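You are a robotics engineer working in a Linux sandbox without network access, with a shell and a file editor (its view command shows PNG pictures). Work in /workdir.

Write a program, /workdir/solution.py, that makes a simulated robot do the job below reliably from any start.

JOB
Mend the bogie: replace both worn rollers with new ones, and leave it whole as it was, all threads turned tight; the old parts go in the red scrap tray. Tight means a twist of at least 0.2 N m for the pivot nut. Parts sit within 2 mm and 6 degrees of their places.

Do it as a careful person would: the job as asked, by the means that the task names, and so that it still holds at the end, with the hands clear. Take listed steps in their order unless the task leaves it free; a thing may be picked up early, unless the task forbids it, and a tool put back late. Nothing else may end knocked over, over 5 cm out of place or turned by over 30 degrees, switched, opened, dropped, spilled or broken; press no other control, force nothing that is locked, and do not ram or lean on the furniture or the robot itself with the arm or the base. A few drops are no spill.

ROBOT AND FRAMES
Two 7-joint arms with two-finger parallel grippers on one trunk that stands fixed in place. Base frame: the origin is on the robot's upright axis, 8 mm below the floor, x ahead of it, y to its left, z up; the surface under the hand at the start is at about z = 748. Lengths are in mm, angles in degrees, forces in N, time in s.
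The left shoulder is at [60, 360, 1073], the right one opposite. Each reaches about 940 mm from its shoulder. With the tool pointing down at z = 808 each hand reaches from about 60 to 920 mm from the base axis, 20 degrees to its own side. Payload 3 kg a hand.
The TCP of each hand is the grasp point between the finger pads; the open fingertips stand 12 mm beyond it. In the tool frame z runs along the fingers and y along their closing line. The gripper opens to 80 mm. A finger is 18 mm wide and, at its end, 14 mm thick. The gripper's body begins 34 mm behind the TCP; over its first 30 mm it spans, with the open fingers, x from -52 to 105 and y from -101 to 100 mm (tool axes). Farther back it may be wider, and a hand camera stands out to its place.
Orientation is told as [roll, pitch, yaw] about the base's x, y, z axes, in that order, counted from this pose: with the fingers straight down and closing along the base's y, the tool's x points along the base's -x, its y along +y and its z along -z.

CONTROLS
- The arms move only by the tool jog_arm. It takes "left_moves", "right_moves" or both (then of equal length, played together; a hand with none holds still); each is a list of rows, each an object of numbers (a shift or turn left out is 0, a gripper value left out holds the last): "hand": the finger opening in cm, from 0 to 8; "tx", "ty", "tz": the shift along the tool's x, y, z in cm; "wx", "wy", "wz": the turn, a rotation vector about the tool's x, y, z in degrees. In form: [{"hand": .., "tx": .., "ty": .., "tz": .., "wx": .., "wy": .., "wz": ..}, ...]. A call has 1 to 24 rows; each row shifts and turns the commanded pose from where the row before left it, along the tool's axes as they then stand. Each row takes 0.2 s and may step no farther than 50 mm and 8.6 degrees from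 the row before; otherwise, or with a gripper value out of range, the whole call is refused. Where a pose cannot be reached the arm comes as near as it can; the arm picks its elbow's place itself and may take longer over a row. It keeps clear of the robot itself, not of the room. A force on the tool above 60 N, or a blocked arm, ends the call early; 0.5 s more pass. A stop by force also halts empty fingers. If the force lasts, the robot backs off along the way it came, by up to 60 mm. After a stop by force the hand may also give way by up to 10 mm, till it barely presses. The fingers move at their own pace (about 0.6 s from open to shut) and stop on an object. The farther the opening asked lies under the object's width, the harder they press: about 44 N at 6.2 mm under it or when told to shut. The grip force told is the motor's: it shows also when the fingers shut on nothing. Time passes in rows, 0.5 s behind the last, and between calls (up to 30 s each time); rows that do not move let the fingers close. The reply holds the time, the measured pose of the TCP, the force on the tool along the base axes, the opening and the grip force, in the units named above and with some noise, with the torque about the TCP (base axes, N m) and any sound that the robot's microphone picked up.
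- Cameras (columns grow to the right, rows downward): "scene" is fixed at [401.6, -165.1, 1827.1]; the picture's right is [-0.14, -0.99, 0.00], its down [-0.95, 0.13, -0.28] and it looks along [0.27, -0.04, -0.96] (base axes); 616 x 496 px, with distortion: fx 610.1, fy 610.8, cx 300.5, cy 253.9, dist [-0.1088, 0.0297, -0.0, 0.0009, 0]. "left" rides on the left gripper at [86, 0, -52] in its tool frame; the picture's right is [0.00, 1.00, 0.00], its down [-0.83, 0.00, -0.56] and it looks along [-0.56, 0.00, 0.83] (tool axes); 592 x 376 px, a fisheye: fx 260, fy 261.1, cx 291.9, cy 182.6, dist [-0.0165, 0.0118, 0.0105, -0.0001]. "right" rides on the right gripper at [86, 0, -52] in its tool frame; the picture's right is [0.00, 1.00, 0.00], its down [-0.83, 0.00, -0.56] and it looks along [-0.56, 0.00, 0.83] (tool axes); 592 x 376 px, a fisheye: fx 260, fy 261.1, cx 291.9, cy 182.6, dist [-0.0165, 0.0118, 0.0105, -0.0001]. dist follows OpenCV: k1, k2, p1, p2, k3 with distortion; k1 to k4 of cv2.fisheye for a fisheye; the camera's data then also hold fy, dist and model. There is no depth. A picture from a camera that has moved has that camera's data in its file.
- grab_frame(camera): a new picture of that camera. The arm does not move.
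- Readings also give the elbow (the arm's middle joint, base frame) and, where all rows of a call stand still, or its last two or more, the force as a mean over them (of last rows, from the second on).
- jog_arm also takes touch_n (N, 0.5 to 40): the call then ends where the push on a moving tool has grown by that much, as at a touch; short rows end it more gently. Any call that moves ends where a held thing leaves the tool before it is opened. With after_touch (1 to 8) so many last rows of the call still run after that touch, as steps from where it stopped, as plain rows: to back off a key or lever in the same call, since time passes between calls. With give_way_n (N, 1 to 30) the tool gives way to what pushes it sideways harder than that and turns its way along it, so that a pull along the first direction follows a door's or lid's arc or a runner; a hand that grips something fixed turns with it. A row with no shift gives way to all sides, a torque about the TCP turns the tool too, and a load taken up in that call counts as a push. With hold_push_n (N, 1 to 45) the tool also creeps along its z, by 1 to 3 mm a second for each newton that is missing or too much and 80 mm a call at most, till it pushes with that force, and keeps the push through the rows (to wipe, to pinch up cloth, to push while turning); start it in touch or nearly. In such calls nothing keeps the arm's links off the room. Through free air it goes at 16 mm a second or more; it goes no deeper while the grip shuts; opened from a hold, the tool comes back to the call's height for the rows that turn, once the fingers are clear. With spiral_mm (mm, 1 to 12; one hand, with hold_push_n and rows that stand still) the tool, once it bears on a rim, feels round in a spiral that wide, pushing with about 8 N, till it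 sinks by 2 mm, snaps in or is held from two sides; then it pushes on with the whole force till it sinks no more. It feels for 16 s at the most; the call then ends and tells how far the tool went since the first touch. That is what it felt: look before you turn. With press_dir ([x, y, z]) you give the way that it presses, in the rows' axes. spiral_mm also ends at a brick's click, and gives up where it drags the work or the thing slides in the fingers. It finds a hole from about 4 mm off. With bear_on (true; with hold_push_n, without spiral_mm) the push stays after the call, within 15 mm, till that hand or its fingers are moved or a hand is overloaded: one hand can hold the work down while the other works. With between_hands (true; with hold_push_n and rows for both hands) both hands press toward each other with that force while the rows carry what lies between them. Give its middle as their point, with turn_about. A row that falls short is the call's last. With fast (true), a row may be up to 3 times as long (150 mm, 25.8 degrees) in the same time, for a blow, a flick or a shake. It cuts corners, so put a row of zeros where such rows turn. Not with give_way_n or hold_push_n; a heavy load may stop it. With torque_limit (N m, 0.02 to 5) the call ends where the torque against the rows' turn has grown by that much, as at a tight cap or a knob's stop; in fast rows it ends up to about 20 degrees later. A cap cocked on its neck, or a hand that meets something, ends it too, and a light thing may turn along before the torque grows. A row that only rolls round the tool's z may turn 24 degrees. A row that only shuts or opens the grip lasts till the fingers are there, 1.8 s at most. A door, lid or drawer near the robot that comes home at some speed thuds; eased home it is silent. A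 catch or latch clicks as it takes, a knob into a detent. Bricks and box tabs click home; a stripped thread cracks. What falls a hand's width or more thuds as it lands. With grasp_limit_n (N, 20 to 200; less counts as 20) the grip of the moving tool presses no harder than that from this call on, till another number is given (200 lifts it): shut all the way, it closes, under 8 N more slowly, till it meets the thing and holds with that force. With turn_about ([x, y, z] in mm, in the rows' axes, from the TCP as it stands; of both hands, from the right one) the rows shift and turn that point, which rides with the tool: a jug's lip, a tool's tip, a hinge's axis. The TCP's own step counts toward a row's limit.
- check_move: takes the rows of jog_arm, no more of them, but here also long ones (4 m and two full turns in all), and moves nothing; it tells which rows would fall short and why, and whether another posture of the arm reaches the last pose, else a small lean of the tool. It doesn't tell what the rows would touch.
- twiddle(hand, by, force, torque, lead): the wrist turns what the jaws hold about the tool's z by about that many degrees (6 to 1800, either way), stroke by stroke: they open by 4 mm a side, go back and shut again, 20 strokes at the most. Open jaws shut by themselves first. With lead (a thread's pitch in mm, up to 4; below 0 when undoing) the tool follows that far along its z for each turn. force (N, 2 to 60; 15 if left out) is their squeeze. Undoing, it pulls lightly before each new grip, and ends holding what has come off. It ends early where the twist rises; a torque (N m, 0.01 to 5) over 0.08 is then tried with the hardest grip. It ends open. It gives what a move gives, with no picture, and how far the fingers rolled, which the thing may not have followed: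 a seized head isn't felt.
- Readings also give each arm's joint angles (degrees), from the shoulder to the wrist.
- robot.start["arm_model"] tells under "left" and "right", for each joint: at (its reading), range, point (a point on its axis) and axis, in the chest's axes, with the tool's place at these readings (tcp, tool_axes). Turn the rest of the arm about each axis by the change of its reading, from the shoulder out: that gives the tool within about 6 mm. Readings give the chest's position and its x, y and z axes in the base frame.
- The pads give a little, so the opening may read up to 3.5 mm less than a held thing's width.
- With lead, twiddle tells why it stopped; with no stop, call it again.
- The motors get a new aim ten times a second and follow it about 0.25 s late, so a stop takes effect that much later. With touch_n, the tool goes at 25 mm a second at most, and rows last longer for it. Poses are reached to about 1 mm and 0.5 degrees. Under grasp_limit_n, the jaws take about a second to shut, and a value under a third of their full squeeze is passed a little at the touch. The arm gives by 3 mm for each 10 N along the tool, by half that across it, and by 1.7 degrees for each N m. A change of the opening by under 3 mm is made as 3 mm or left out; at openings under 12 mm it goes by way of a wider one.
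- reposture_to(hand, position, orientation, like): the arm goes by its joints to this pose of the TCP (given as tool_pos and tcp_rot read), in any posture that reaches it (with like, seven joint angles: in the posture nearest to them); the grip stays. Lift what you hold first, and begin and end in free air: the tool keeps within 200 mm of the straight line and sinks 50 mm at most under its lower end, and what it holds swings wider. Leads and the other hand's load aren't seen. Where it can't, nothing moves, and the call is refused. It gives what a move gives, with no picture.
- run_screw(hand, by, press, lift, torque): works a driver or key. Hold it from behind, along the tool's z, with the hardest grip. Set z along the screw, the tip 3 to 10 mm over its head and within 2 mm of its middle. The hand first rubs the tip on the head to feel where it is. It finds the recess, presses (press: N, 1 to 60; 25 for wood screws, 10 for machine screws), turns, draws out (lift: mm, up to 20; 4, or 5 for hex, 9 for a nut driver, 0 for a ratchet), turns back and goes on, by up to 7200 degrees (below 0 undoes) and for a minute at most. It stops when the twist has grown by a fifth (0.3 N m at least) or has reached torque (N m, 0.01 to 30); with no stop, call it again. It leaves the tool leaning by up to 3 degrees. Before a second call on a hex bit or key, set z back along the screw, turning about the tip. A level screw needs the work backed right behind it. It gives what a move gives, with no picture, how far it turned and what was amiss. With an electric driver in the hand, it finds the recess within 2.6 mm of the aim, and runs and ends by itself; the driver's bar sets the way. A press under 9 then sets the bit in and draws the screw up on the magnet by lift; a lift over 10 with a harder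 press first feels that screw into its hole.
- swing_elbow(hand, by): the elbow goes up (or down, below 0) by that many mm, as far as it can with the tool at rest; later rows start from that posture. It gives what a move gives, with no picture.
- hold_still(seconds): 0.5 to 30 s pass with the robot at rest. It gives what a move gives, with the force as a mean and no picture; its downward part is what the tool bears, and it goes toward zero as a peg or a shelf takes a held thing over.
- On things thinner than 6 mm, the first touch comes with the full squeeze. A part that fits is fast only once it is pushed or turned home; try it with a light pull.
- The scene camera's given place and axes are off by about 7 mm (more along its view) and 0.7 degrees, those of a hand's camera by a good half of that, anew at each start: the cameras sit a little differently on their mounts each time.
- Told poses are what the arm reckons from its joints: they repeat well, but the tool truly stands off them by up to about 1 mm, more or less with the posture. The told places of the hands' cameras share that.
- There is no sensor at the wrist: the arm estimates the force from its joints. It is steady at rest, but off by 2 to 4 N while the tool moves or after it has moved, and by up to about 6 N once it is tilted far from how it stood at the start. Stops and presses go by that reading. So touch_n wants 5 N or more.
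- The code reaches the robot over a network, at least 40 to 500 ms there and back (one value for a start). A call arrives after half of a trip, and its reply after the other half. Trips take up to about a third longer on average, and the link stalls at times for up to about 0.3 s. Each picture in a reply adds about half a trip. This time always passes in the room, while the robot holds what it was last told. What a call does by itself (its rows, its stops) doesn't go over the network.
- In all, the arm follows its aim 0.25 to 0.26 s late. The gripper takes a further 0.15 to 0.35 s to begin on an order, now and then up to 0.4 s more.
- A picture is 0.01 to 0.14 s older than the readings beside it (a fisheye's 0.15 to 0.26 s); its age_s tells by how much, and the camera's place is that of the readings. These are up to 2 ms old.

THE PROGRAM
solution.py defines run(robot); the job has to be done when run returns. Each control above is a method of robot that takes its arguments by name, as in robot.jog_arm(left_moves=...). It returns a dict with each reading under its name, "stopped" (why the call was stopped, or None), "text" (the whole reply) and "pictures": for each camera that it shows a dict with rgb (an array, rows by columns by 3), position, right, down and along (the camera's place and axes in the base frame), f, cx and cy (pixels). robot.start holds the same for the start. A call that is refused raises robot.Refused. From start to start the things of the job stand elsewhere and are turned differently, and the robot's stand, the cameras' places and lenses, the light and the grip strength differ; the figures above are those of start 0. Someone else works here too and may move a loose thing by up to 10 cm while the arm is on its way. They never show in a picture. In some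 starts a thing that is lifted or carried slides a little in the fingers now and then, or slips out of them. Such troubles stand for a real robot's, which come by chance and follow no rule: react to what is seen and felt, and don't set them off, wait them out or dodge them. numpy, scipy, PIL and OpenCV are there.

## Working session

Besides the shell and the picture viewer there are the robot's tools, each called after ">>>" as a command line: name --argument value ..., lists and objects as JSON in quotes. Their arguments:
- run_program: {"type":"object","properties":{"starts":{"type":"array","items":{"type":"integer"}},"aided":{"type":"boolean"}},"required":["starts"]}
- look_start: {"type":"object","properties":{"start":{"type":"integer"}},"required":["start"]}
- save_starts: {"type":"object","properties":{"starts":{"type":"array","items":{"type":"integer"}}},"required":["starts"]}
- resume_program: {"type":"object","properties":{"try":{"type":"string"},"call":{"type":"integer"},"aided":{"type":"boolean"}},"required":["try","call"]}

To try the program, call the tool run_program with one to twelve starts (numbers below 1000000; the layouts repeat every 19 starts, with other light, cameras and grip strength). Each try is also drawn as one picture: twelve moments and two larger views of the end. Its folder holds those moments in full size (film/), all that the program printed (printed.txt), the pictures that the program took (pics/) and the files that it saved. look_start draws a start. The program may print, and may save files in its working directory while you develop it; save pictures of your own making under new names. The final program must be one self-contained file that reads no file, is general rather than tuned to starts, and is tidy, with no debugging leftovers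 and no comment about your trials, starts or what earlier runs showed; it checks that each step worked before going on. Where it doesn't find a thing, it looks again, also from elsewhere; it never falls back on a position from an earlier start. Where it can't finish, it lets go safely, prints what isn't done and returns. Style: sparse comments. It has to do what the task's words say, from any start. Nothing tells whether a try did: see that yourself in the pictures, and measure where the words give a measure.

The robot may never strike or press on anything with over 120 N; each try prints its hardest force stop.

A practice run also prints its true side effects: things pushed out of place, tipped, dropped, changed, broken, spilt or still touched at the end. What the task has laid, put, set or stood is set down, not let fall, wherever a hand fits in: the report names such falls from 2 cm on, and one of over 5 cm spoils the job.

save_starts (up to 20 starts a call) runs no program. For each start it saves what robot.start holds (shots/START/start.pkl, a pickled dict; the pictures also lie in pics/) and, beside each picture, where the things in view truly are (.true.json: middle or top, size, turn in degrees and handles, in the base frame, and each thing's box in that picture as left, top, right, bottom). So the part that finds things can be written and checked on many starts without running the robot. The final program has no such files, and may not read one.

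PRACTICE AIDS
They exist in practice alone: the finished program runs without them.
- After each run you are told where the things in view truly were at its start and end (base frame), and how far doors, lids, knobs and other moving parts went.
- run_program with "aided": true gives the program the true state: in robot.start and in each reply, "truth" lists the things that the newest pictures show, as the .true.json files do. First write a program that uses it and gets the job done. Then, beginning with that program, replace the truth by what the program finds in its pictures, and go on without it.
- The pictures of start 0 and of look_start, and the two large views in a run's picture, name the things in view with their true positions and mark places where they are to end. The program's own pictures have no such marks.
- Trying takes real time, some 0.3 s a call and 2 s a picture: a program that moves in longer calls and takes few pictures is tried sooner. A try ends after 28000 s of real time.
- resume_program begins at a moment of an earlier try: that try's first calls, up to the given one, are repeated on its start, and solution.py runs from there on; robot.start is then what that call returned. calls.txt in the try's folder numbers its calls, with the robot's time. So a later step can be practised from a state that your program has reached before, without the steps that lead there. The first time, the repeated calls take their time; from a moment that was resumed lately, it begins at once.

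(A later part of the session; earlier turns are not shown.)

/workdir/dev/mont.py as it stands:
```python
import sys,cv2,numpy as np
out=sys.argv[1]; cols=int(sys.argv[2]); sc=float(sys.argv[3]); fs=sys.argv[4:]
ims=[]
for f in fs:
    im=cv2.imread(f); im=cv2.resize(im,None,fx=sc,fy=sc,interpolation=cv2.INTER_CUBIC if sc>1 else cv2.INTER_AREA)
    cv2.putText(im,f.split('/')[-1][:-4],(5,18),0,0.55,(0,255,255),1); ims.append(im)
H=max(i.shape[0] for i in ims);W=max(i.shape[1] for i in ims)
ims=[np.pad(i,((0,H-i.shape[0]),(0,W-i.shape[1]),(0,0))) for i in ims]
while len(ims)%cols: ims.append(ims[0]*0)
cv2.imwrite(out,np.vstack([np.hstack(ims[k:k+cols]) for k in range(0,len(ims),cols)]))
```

View /workdir/v/a.png

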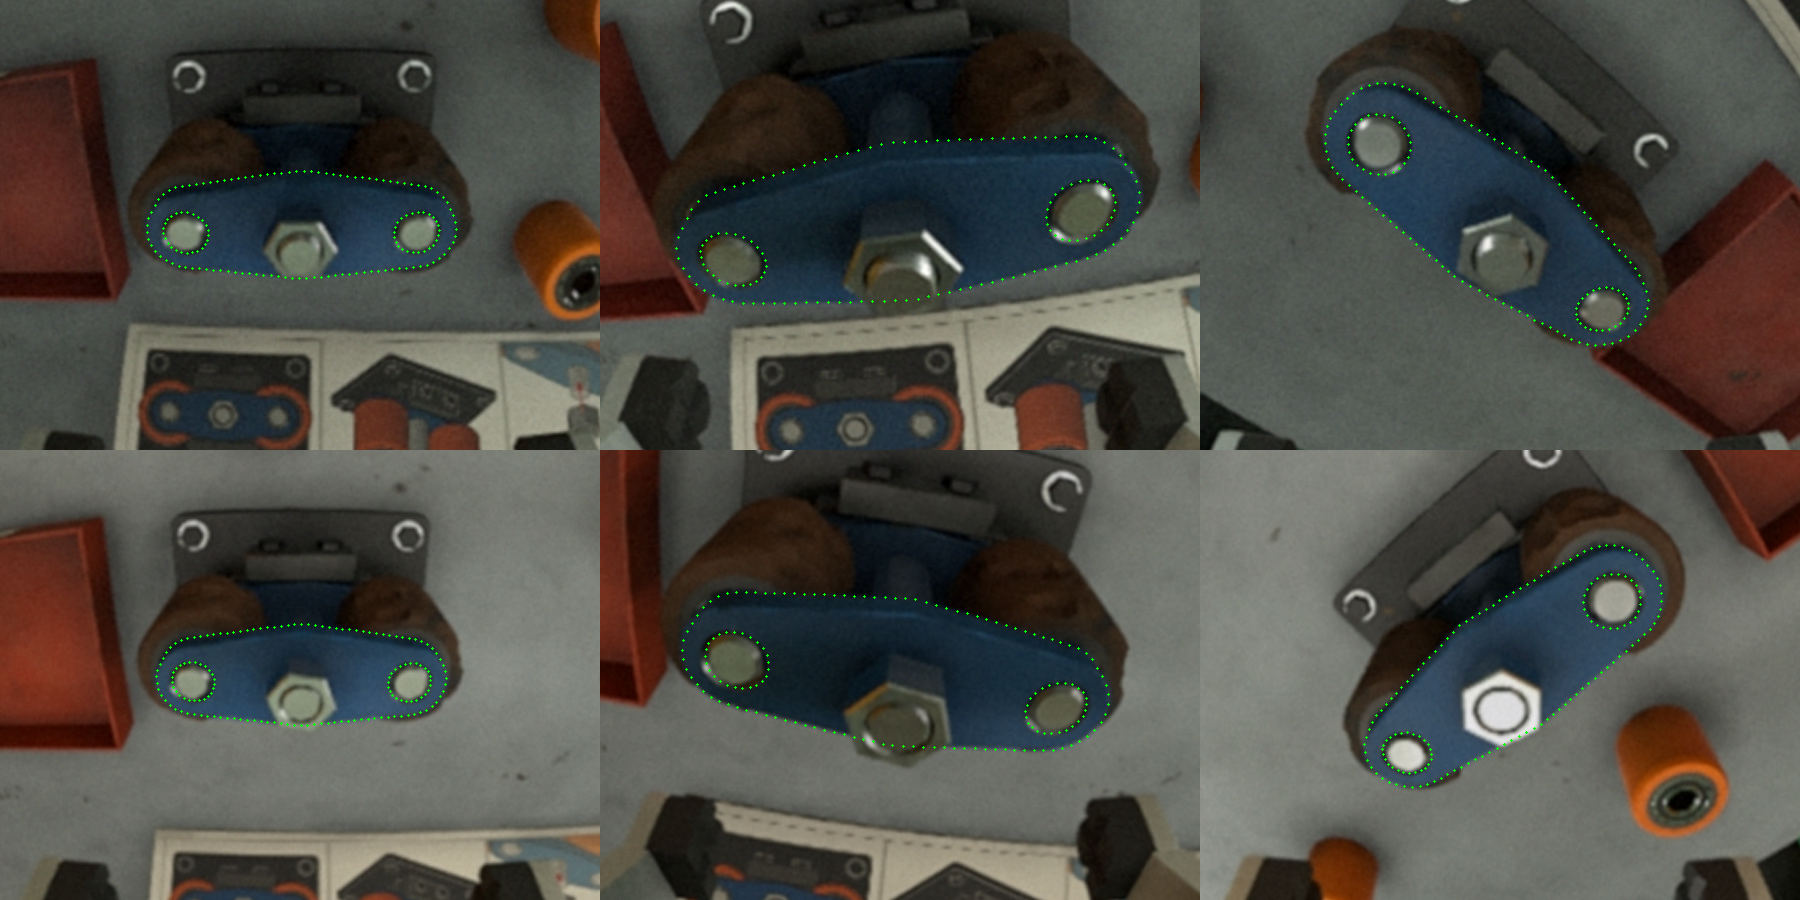

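```bash
cd /workdir; ls; ls dev runs; cat dev/p1_geom.py; cat dev/p2_vision.py
```

```text
dev
pics
runs
shots
solution.py
start0
v
dev:
base0.py
base1.py
e1.py
e2.py
e3.py
e4.py
e5.py
e6.py
e7.py
lib.py
mont.py
p1_geom.py
p2_vision.py
t.py
util.py
vis0.py

runs:
002_start1
003_start0
004_start0
005_start0
006_start0
007_start0
008_start0
009_start1
009_start10
009_start13
009_start17
009_start2
009_start3
009_start5
009_start6
"""Mends the bogie: nut and side plate off, worn rollers into the tray, new rollers on, plate and nut back."""
from collections import namedtuple

import cv2
import numpy as np
from scipy.spatial.transform import Rotation

UP = np.array([0.0, 0.0, 1.0])
FINGERS_DOWN = np.diag([-1.0, 1.0, -1.0])
Pose = namedtuple("Pose", "p R")


def vec(*values):
    return np.array(values, float)


def norm(v):
    return float(np.linalg.norm(v))


def wrap(angle, period=360):
    return (angle + period / 2) % period - period / 2


def turn(rotvec):
    return Rotation.from_rotvec(np.array(rotvec, float), degrees=True).as_matrix()


def rotvec(R):
    return Rotation.from_matrix(R).as_rotvec(degrees=True)


def spin(yaw):
    return turn(UP * yaw)


def heading(yaw):
    return vec(np.cos(np.radians(yaw)), np.sin(np.radians(yaw)), 0)


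def bearing(v):
    return float(np.degrees(np.arctan2(v[1], v[0])))


def lean(R):
    """Angle between a part's axis and the upright, whichever end is up."""
    return float(np.degrees(np.arccos(min(1.0, abs(R[2, 2])))))


def aim(yaw, tilt=0):
    """Tool axes with a level closing line; the fingers lean by tilt toward the heading yaw."""
    return spin(yaw) @ turn([0, -tilt, 0]) @ FINGERS_DOWN


def yaw_of(R):
    return bearing(R[:, 1]) - 90


def at_height(p, z):
    return vec(p[0], p[1], z)


def circle(radius, z=0.0, x=0.0, count=48):
    a = np.arange(count) * 2 * np.pi / count
    return np.column_stack([x + radius * np.cos(a), radius * np.sin(a), np.full(count, z)])


# Parts, in their own frames (mm). Rims are the edges of holes and hubs: (x, radius).
Part = namedtuple("Part", "name tone hull height rims")
PIN_OFFSET = 48.0
ROLLER_RADIUS = 29.0
PLATE_TOP = 109.0
ROLLER_SEAT = 38.0
STUD_TOP = 127.5
THREAD_LENGTH = 12.5
NUT_FLATS = 25.0
TRAY_HALF = vec(100, 75)
TRAY_FLOOR = 4.0


def prism(outline, height):
    return np.vstack([outline + UP * height / 2, outline - UP * height / 2])


ROLLER_HULL = np.vstack([prism(circle(r), h) for r, h in ((29, 54), (28.2, 58), (26, 60))])
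PLATE_OUTLINE = np.vstack([circle(17, x=-PIN_OFFSET), circle(17, x=PIN_OFFSET), [[0, 23, 0], [0, -23, 0]]])
TRAY_OUTLINE = np.array([[x, y, 0] for x in (-100.0, 100.0) for y in (-75.0, 75.0)])
PLATE = Part("side plate", "blue", prism(PLATE_OUTLINE, 10), 10, ((-PIN_OFFSET, 9.7), (PIN_OFFSET, 9.7)))
NEW = Part("new roller", "orange", ROLLER_HULL, 60, ((0, 20.0),))
WORN = Part("worn roller", "brown", ROLLER_HULL, 60, ())
NUT = Part("pivot nut", "grey", prism(circle(14.3, count=6), 15), 15, ((0, 8.5),))
TRAY = Part("scrap tray", "red", prism(TRAY_OUTLINE, 36), 36, ())
SEATED_NUT = NUT._replace(tone="not blue", rims=())


def ramp(x, low, high):
    return np.clip((x - low) / (high - low), 0, 1)


class View:
    """A picture with its camera. mount is the camera's measured offset from its told place."""

    def __init__(self, picture, mount):
        self.lens = picture
        self.mount = mount
        self.told = np.array(picture["position"], float)
        self.axes = Rotation.from_matrix(np.column_stack([picture[k] for k in ("right", "down", "along")])).as_matrix()
        self.fisheye = picture.get("model") == "fisheye"
        self.rgb = self.balanced(picture["rgb"])
        self.tones = {}

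    @staticmethod
    def balanced(rgb):
        """Scales the colours so that the grey bench reads 100."""
        x = cv2.blur(rgb, (5, 5))[::4, ::4].reshape(-1, 3).astype(float)
        x = x[(x.min(1) > 20) & (x.max(1) < 240)]
        chroma = np.log(x[:, [0, 2]] / x[:, [1]])
        grey, cast = x[:, 1] > 0, vec(-0.03, -0.08)
        for radius in (0.3, 0.2, 0.12, 0.08):
            near = np.linalg.norm(chroma - cast, axis=1) < radius
            if near.sum() > 50:
                grey, cast = near, np.median(chroma[near], 0)
        white = np.exp([cast[0], 0, cast[1]]) * np.median(x[grey, 1])
        return (rgb * (100 / white)).astype(np.float32)

    def tone(self, name):
        if name not in self.tones:
            r, g, b = cv2.split(cv2.GaussianBlur(self.rgb, (0, 0), 0.7))
            warmth = (r - b) / (r + b + 10)
            hue = (g - b) / np.maximum(r - b, 1)
            makers = {
                "blue": lambda: ramp(-warmth, 0, 0.35),
                "not blue": lambda: 1 - ramp(-warmth, 0.05, 0.3),
                "orange": lambda: ramp(warmth, 0.1, 0.65) * ramp(hue, 0.08, 0.24) * ramp(-hue, -0.7, -0.52),
                "brown": lambda: ramp(warmth, 0.05, 0.25) * ramp(hue, 0.12, 0.26) * ramp(-r, -110, -80),
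                "red": lambda: ramp(warmth, 0.08, 0.35) * ramp(-hue, -0.4, -0.25),
                "grey": lambda: np.log(r + g + b + 30),
            }
            self.tones[name] = makers[name]().astype(np.float32)
        return self.tones[name]

    def frame(self, mount=None):
        mount = self.mount if mount is None else mount
        return self.told + self.axes @ mount[:3], self.axes @ turn(mount[3:])

    def project(self, points, mount=None):
        eye, axes = self.frame(mount)
        c = (points - eye) @ axes
        k = self.lens["dist"]
        r = np.hypot(c[..., 0], c[..., 1]) + 1e-9
        if self.fisheye:
            a = np.minimum(np.arctan2(r, c[..., 2]), 1.6)
            bent = a * np.polyval([k[3], k[2], k[1], k[0], 1], a * a)
        else:
            a = np.minimum(r / np.maximum(c[..., 2], 1e-6), 1.2)
            bent = a * np.polyval([k[4], k[1], k[0], 1], a * a)
        return np.stack([self.lens["cx"] + self.lens["f"] * bent * c[..., 0] / r,
                         self.lens["cy"] + self.lens["fy"] * bent * c[..., 1] / r], -1)

    def shows(self, uv):
        height, width = self.rgb.shape[:2]
        u, v = uv[..., 0], uv[..., 1]
        inside = (u > 2) & (u < width - 3) & (v > 2) & (v < height - (28 if self.fisheye else 3))
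        if self.fisheye:
            inside &= np.hypot(u - self.lens["cx"], v - self.lens["cy"]) < 0.48 * width
        return inside

    def sample(self, image, uv):
        flat = uv.reshape(-1, uv.shape[-2], 2).astype(np.float32)
        values = cv2.remap(image, flat, None, cv2.INTER_LINEAR, borderMode=cv2.BORDER_REPLICATE)
        return values.reshape(uv.shape[:-1] + image.shape[2:])

    def plan(self, image, centre, half, z, step):
        """The picture laid onto a level plane: the plane's points, their values and which of them show."""
        xs, ys = (np.arange(c - h, c + h + step / 2, step) for c, h in zip(centre, half))
        points = np.stack([*np.meshgrid(xs, ys, indexing="ij"), np.full((len(xs), len(ys)), z)], -1)
        uv = self.project(points)
        return points, self.sample(image, uv), self.shows(uv)


def contour(part, pose, view, count=100):
    """Points of the part's visible edges (part frame) and their normals in the picture, out of the material."""
    eye = pose.R.T @ (view.frame()[0] - pose.p)
    rays = part.hull - eye
    ahead = -eye / norm(eye)
    across = np.linalg.svd(ahead[None])[2][1:]
    flat = (rays @ across.T) / np.maximum(rays @ ahead, 1)[:, None]
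    order = cv2.convexHull((flat * 1000).astype(np.float32), returnPoints=False)[:, 0]
    order = np.append(order, order[0])
    length = np.append(0, np.cumsum(np.linalg.norm(np.diff(flat[order], axis=0), axis=1)))

    def along(shift):
        s = (np.arange(count) + shift) * length[-1] / count
        return np.column_stack([np.interp(s, length, c) for c in part.hull[order].T])

    loops = [(along(0.5), along(0.6), np.zeros(3), 1)]
    if abs(eye[2]) > part.height / 2 + 0.25 * norm(eye):
        z = np.sign(eye[2]) * part.height / 2
        for x, radius in part.rims:
            dense = circle(radius, z, x, 10 * (count // 4))
            loops.append((dense[::10], dense[1::10], vec(x, 0, z), -1))
    points, normals = [], []
    for here, onward, middle, sign in loops:
        a, b, c = (view.project(q @ pose.R.T + pose.p) for q in (here, onward, middle))
        n = (b - a)[:, ::-1] * [1, -1]
        n /= np.linalg.norm(n, axis=1, keepdims=True) + 1e-12
        points.append(here)
        normals.append(n * sign * np.sign(np.sum(n * (a - c))))
    return np.vstack(points), np.vstack(normals)


def find_edges(part, pose, view, span):
    """Seeks the part's edge within span px of each contour point."""
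    points, normals = contour(part, pose, view)
    uv = view.project(points @ pose.R.T + pose.p)
    offsets = np.arange(-span - 3, span + 3.01, 0.5)
    line = uv[:, None] + offsets[:, None] * normals[:, None]
    side = normals[:, None, ::-1] * [1, -1]
    profile = np.mean([view.sample(view.tone(part.tone), line + k * side) for k in (-1.2, 0, 1.2)], 0)
    s = np.arange(-3, 3.01, 0.5)
    kernel = -s * np.exp(-s * s / 3.5)
    step = cv2.filter2D(profile, -1, kernel[None] / kernel[:6].sum())[:, 6:-6]
    if part.tone == "grey":
        step = 2.5 * np.abs(step)
    offsets = offsets[6:-6]
    best = np.argmax(step * (1 - 0.4 * (offsets / span) ** 2), 1).clip(1, len(offsets) - 2)
    before, peak, after = (step[np.arange(len(best)), best + k] for k in (-1, 0, 1))
    shift = offsets[best] + 0.5 * np.clip((before - after) / np.minimum(2 * (before - 2 * peak + after), -1e-6), -1, 1)
    shown = view.shows(uv)
    found = shown & (peak > 0.2) & (np.abs(shift) < span - 0.4)
    return points[found], normals[found], (uv + shift[:, None] * normals)[found], max(shown.sum(), len(uv) / 2)


def agreement(part, pose, views, within=1.2):
    """Share of the part's contour that meets an edge in the pictures."""
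    hits = total = 0
    for view in views:
        points, normals, edges, count = find_edges(part, pose, view, within + 2)
        hits += np.sum(np.abs(np.sum((view.project(points @ pose.R.T + pose.p) - edges) * normals, 1)) < within)
        total += count
    return hits / total


def fit(part, pose, views, freedom, axes=np.eye(3), spans=(8, 5, 3, 3), calibrate=False):
    """Fits the part's contour to the pictures. freedom: likely shifts (mm) and turns (degrees) about axes.

    With calibrate, the mounts of the cameras are measured as well.
    """
    mounts = list({id(v.mount): v.mount for v in views}.values()) if calibrate else []
    slots = [next((6 + 6 * k for k, m in enumerate(mounts) if m is v.mount), None) for v in views]
    spread = np.concatenate([np.maximum(freedom, 1e-3)] + [vec(3, 3, 3, 0.4, 0.4, 0.4)] * len(mounts))
    x = np.concatenate([np.zeros(6)] + mounts)

    def placed(x):
        return Pose(pose.p + axes @ x[:3], turn(axes @ x[3:6]) @ pose.R)

    def misses(x, edges):
        p, R = placed(x)
        return np.concatenate([
            np.sum((view.project(points @ R.T + p, x[slot:slot + 6] if slot else None) - seen) * normals, 1)
            for view, slot, (points, normals, seen, _) in zip(views, slots, edges)])

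    for span in spans:
        edges = [find_edges(part, placed(x), view, span) for view in views]
        r = misses(x, edges)
        J = np.column_stack([(misses(x + d, edges) - r) / 0.01 for d in 0.01 * np.eye(len(x))])
        change = np.zeros(len(x))
        for scale in (span / 2, span / 4, span / 6, span / 6):
            weight = 0.5 / (1 + ((r + J @ change) / scale) ** 2)
            change = -np.linalg.solve((J.T * weight) @ J + np.diag(spread ** -2.0),
                                      (J.T * weight) @ r + x / spread ** 2)
        x = x + change
        for k, mount in enumerate(mounts):
            mount[:] = x[6 + 6 * k:12 + 6 * k]
    return placed(x)
```

```bash
cd /workdir; cat dev/lib.py dev/util.py dev/t.py dev/base1.py dev/e7.py
```

```text
import glob
for f in sorted(glob.glob('/workdir/dev/p[0-9]_*.py'))+['/workdir/dev/util.py']: exec(compile(open(f).read(),f,'exec'))
import pickle,json,glob,time
def draw(view,items,sc=2):
    im=cv2.resize(np.ascontiguousarray(view.lens['rgb'][:,:,::-1]),None,fx=sc,fy=sc,interpolation=cv2.INTER_CUBIC)
    for part,pose in items:
        P,n=contour(part,pose,view); uv=(view.project(P@pose.R.T+pose.p)+0.5)*sc-0.5
        for u in uv: cv2.circle(im,tuple(int(round(x)) for x in u),1,(0,255,0),-1)
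    return im
def crop(im,view,p,w,h,sc=2):
    u,v=(view.project(p)*sc).astype(int); u=np.clip(u,w//2,im.shape[1]-w//2); v=np.clip(v,h//2,im.shape[0]-h//2)
    return im[v-h//2:v+h//2,u-w//2:u+w//2]
def sheet(ims,cols,path='v/a.png'):
    ims=list(ims)
    while len(ims)%cols: ims.append(ims[0]*0)
    cv2.imwrite(path,np.vstack([np.hstack(ims[k:k+cols]) for k in range(0,len(ims),cols)]))
def pics(run):
    L=pickle.load(open(run+'/log.pkl','rb')); out=[]; last=None
    for n,k,o in L:
        if n=='grab_frame': out.append((k['camera'],o['pictures'][k['camera']],o.get('truth'),last))
        else: last=o
    return out
def truths(ps,name):
    T={}
    for p in ps:
        for t in p[2]:
            if t['name']==name: T[tuple(t.get('centre',t.get('top')))]=t
    return list(T.values())
np.set_printoptions(precision=2,suppress=True,linewidth=200)
from lib import *
ims=[]
for run in sorted(glob.glob('runs/009_*')):
    ps=pics(run); t=truths(ps,'side plate')[0]; M={c:np.zeros(6) for c in('left','right','scene')}
    V=[View(p[1],M[p[0]]) for p in ps]
    pose=Pose(np.array(t['centre'])+[2,2,2],spin(t['yaw']+1)); t0=time.time()
    main=V[5:12]; h=ps[5][0]
    f=fit(PLATE,pose,main,[20,20,20,0,0,10],spans=(20,14,8,5,3,3),calibrate=True)
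    rms=[]
    for v in main:
        P,n,e,c=find_edges(PLATE,f,v,3); r=np.sum((v.project(P@f.R.T+f.p)-e)*n,1); rms.append('%.2f/%.2f'%(np.median(r),np.median(abs(r-np.median(r)))*1.48))
    print(run[9:],h,'dp',f.p-t['centre'],'dyaw %.2f'%(bearing(f.R[:,0])-t['yaw']),'mount',M[h],'agr %.2f'%agreement(PLATE,f,main),rms,'%.1fs'%(time.time()-t0))
    if len(ims)<6: ims+= [crop(draw(v,[(PLATE,f)]),v,f.p,600,450) for v in (main[1],main[3],main[5])]
sheet(ims,3)
import numpy as np, cv2, pickle
from scipy.spatial.transform import Rotation as Rot
R0=np.diag([-1.,1,-1])
def rz(a): return Rot.from_euler('z',a,degrees=True).as_matrix()
def rot_of(rpy): return Rot.from_euler('xyz',rpy,degrees=True).as_matrix()@R0
def down(yaw,tilt=0): return rz(yaw)@Rot.from_euler('y',-tilt,degrees=True).as_matrix()@R0
def wrap(a,m=360): return (a+m/2)%m-m/2
def yaw_of(R): return np.degrees(np.arctan2(-R[0,1],R[1,1]))
class B:
    def __init__(s,robot):
        s.r=robot; s.last=robot.start; s.log=[]; s.n=0
    def call(s,name,**k):
        o=getattr(s.r,name)(**k); s.n+=1
        s.last={**s.last,**o}
        s.log.append((name,k,{a:b for a,b in o.items() if a not in('scene','left','right')}))
        return o
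    def pose(s,h): return np.array(s.last[h+'_tool_pos']),rot_of(s.last[h+'_tcp_rot'])
    def rows(s,h,p,R,step=40,ang=8,hand=None):
        p0,Ra=s.pose(h); side=1 if h=='left' else -1
        y0=yaw_of(Ra); y1=yaw_of(R); q7=s.last[h+'_joint angles'][6]
        dy=wrap(y1-y0); dy=min([dy,dy-360,dy+360],key=lambda d:abs(q7+side*d+45))
        w=Rot.from_matrix((rz(-y0)@Ra).T@rz(-y1)@R).as_rotvec(degrees=True)
        n=int(max(1,np.ceil(np.linalg.norm(p-p0)/step),np.ceil((np.linalg.norm(w)+abs(dy))/ang)))
        out=[];Rk=Ra
        for i in range(1,n+1):
            Rn=rz(dy*i/n)@Ra@Rot.from_rotvec(w*i/n,degrees=True).as_matrix()
            t=Rk.T@(p-p0)/n/10; v=Rot.from_matrix(Rk.T@Rn).as_rotvec(degrees=True)
            d=dict(zip(['tx','ty','tz','wx','wy','wz'],map(float,[*t,*v])))
            if hand is not None: d['hand']=hand/10
            out.append(d); Rk=Rn
        return out
    def go(s,h,p,R=None,step=40,hand=None,chk=True,**k):
        p=np.array(p,float)
        if R is None: R=s.pose(h)[1]
        rows=s.rows(h,p,R,step,hand=hand)
        for i in range(0,len(rows),24):
            o=s.call('jog_arm',**{h+'_moves':rows[i:i+24]},**k)
            if o['stopped']: break
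        s.st(h,'go %s'%np.round(p,1))
        if chk and not o['stopped'] and not k and np.linalg.norm(s.pose(h)[0]-p)>5: s.save(); raise RuntimeError('short')
        return o
    def st(s,h,tag=''):
        o=s.last
        print(s.n,tag,'t',o['t'],o[h+'_tool_pos'],o[h+'_tcp_rot'],'F',o[h+'_force'],'M',o[h+'_ft_torque'],'w',o[h+'_gripper_width'],o[h+'_gripper_force'],'q',[round(x) for x in o[h+'_joint angles']],'STOP '+str(o['stopped']) if o['stopped'] else '')
    def grip(s,h,w,**k):
        o=s.call('jog_arm',**{h+'_moves':[{'hand':w/10}]},**k); s.st(h,'grip %s'%w); return o
    def pic(s,c):
        o=s.call('grab_frame',camera=c); return o
    def save(s): pickle.dump(s.log,open('log.pkl','wb'))
def thing(o,name): return [t for t in o['truth'] if t['name']==name]
def brief(o):
    print('   ->',{k:v for k,v in o.items() if not k.startswith(('left_','right_','chest','scene','text','pictures','truth','arm_model')) and k not in('left','right')})
def tr(o,*names):
    for t in o['truth']:
        if t['name'] in names: print('   truth',t['name'],t['centre'],t['yaw'],t['tilt'])
def run(robot):
    b=B(robot)
    pl=thing(robot.start,'side plate')[0]; C=np.array(pl['centre'])+[0,0,5.]; T=C[2]-109; ya=pl['yaw']+90
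    rol=[np.array(t['centre']) for t in thing(robot.start,'new roller')]
    def go(h,p,R):
        rows=b.rows(h,np.array(p,float),R,45)+[{'tx':0}]*2
        for i in range(0,len(rows),24): o=b.call('jog_arm',**{h+'_moves':rows[i:i+24]})
        b.st(h,'go %s'%np.round(p)); b.pic(h)
    go('left',[500,300,1060],down(0)); go('right',[500,-300,1060],down(0)); b.pic('scene')
    h,o,s=('left','right',1) if C[1]>0 else ('right','left',-1)
    go(o,C+[-80,-s*60,150],down(s*25,10))
    go(o,C+[-70,-s*40,70],down(s*30,20))
    go(o,[500,-s*380,1060],down(0))
    go(h,C+[-20,0,140],down(ya))
    go(h,C+[0,0,60],down(ya+s*50))
    go(h,C+[0,0,60],down(ya-s*10))
    go(h,C+[0,0,60],down(ya-s*90))
    go(h,C+[0,0,100],down(ya-s*140))
    go(h,C+[-10,0,50],down(ya-s*30,25))
    go(h,C+[-60,0,100],down(ya))
    if h=='right': go(h,[500,-380,1060],down(0))
    for r in rol:
        if r[1]>-40:
            az=np.degrees(np.arctan2(r[1]-360,r[0]-60))
            go('left',r+[-40,0,170],down(az,20)); go('left',r+[-10,0,75],down(az,20)); go('left',r+[-40,0,170],down(az,20))
            break
    b.save()
```

View /workdir/start0/pics/000_scene.png

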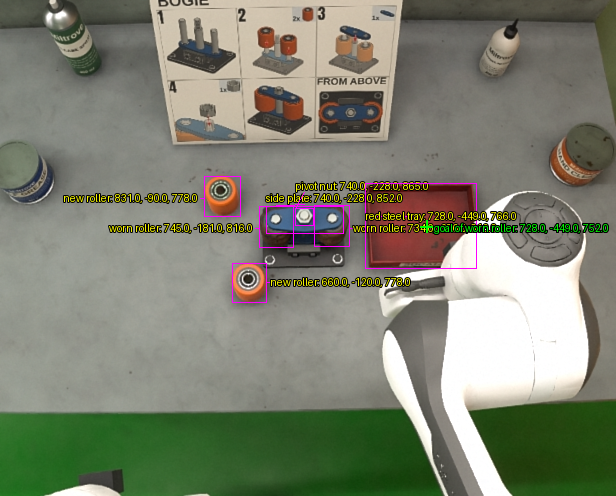

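```bash
cd /workdir; cat shots/0/pics/*scene*.true.json | head -c 5000; ls runs/009_start1 runs/009_start1/pics | head -80; cat runs/009_start1/calls.txt | head -20
```

```text
{"time_s": 0.0, "things": [{"name": "side plate", "centre": [740.0, -228.0, 852.0], "size": [130.0, 46.0, 10.0], "yaw": -97.0, "tilt": 0, "foot_top_z": [847.0, 857.0], "box": [266, 206, 343, 233]}, {"name": "new roller", "centre": [660.0, -120.0, 778.0], "size": [58.0, 58.0, 60.0], "yaw": -164.0, "tilt": 0, "foot_top_z": [748.0, 808.0], "box": [232, 263, 266, 302]}, {"name": "new roller", "centre": [831.0, -90.0, 778.0], "size": [58.0, 58.0, 60.0], "yaw": -111.0, "tilt": 0, "foot_top_z": [748.0, 808.0], "box": [204, 176, 240, 216]}, {"name": "pivot nut", "centre": [740.0, -228.0, 865.0], "size": [29.0, 25.0, 15.0], "yaw": -97.0, "tilt": 0, "foot_top_z": [857.0, 872.0], "box": [295, 208, 313, 225]}, {"name": "worn roller", "centre": [745.0, -181.0, 816.0], "size": [58.0, 58.0, 60.0], "yaw": -97.0, "tilt": 0, "foot_top_z": [786.0, 846.0], "box": [259, 206, 293, 247]}, {"name": "worn roller", "centre": [734.0, -276.0, 816.0], "size": [58.0, 58.0, 60.0], "yaw": -97.0, "tilt": 0, "foot_top_z": [786.0, 846.0], "box": [314, 205, 349, 246]}, {"name": "red scrap tray", "top": [728.0, -449.0, 752.0], "size": [192.0, 142.0], "yaw": -97.0}, {"name": "red steel tray", "centre": [728.0, -449.0, 766.0], "size": [200.0, 150.0, 36.0], "yaw": -97.0, "tilt": 0, "foot_top_z": [748.0, 784.0], "box": [365, 183, 476, 268]}]}runs/009_start1:
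calls.txt
film
film.png
log.pkl
pics
printed.txt
solution.py

runs/009_start1/pics:
000_left.json
000_left.png
000_right.json
000_right.png
000_scene.json
000_scene.png
002_left.json
002_left.png
004_right.json
004_right.png
005_scene.json
005_scene.png
007_right.json
007_right.png
009_right.json
009_right.png
012_right.json
012_right.png
014_left.json
014_left.png
017_left.json
017_left.png
019_left.json
019_left.png
022_left.json
022_left.png
024_left.json
024_left.png
027_left.json
027_left.png
029_left.json
029_left.png
031_left.json
031_left.png
034_left.json
034_left.png
036_left.json
036_left.png
1 1.6 s jog_arm
2 1.6 s grab_frame
3 3.4 s jog_arm
4 3.5 s grab_frame
5 3.6 s grab_frame
6 6.4 s jog_arm
7 6.4 s grab_frame
8 7.8 s jog_arm
9 7.9 s grab_frame
10 11.1 s jog_arm
11 11.1 s grab_frame
12 13.7 s jog_arm
13 13.8 s grab_frame
14 16.2 s jog_arm
15 16.2 s grab_frame
16 18.8 s jog_arm
17 18.9 s grab_frame
18 22.1 s jog_arm
19 22.1 s grab_frame
20 24.5 s jog_arm
```

```bash
cd /workdir; python3 dev/mont.py v/a.png 3 1 runs/009_start1/pics/002_left.png runs/009_start1/pics/004_right.png runs/009_start13/pics/002_left.png runs/009_start13/pics/004_right.png runs/009_start17/pics/002_left.png runs/009_start17/pics/004_right.png runs/009_start3/pics/002_left.png runs/009_start3/pics/004_right.png runs/009_start6/pics/002_left.png; ls runs/005_start0/pics/*.png runs/006_start0/pics/*.png | xargs -n1 basename | tr '\n' ' '; python3 dev/mont.py v/b.png 3 1 runs/005_start0/pics/0{43,45,47,69,71,77,79,81,91}_right.png runs/005_start0/pics/1{17,21}_right.png
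```

```text
037_right.png 043_right.png 045_right.png 047_right.png 050_right.png 065_right.png 067_right.png 069_right.png 071_right.png 077_right.png 079_right.png 081_right.png 084_right.png 086_right.png 088_right.png 091_right.png 093_right.png 098_right.png 102_right.png 104_right.png 106_right.png 108_right.png 113_right.png 117_right.png 119_right.png 121_right.png 123_right.png 128_right.png 130_right.png 132_right.png 135_right.png 138_right.png 140_right.png 142_right.png 144_right.png 149_right.png 151_right.png 153_right.png 155_right.png 158_right.png 160_right.png 163_right.png 165_right.png 171_right.png 175_right.png 178_right.png 180_right.png 182_right.png 188_right.png 193_right.png 195_right.png 197_right.png 
```

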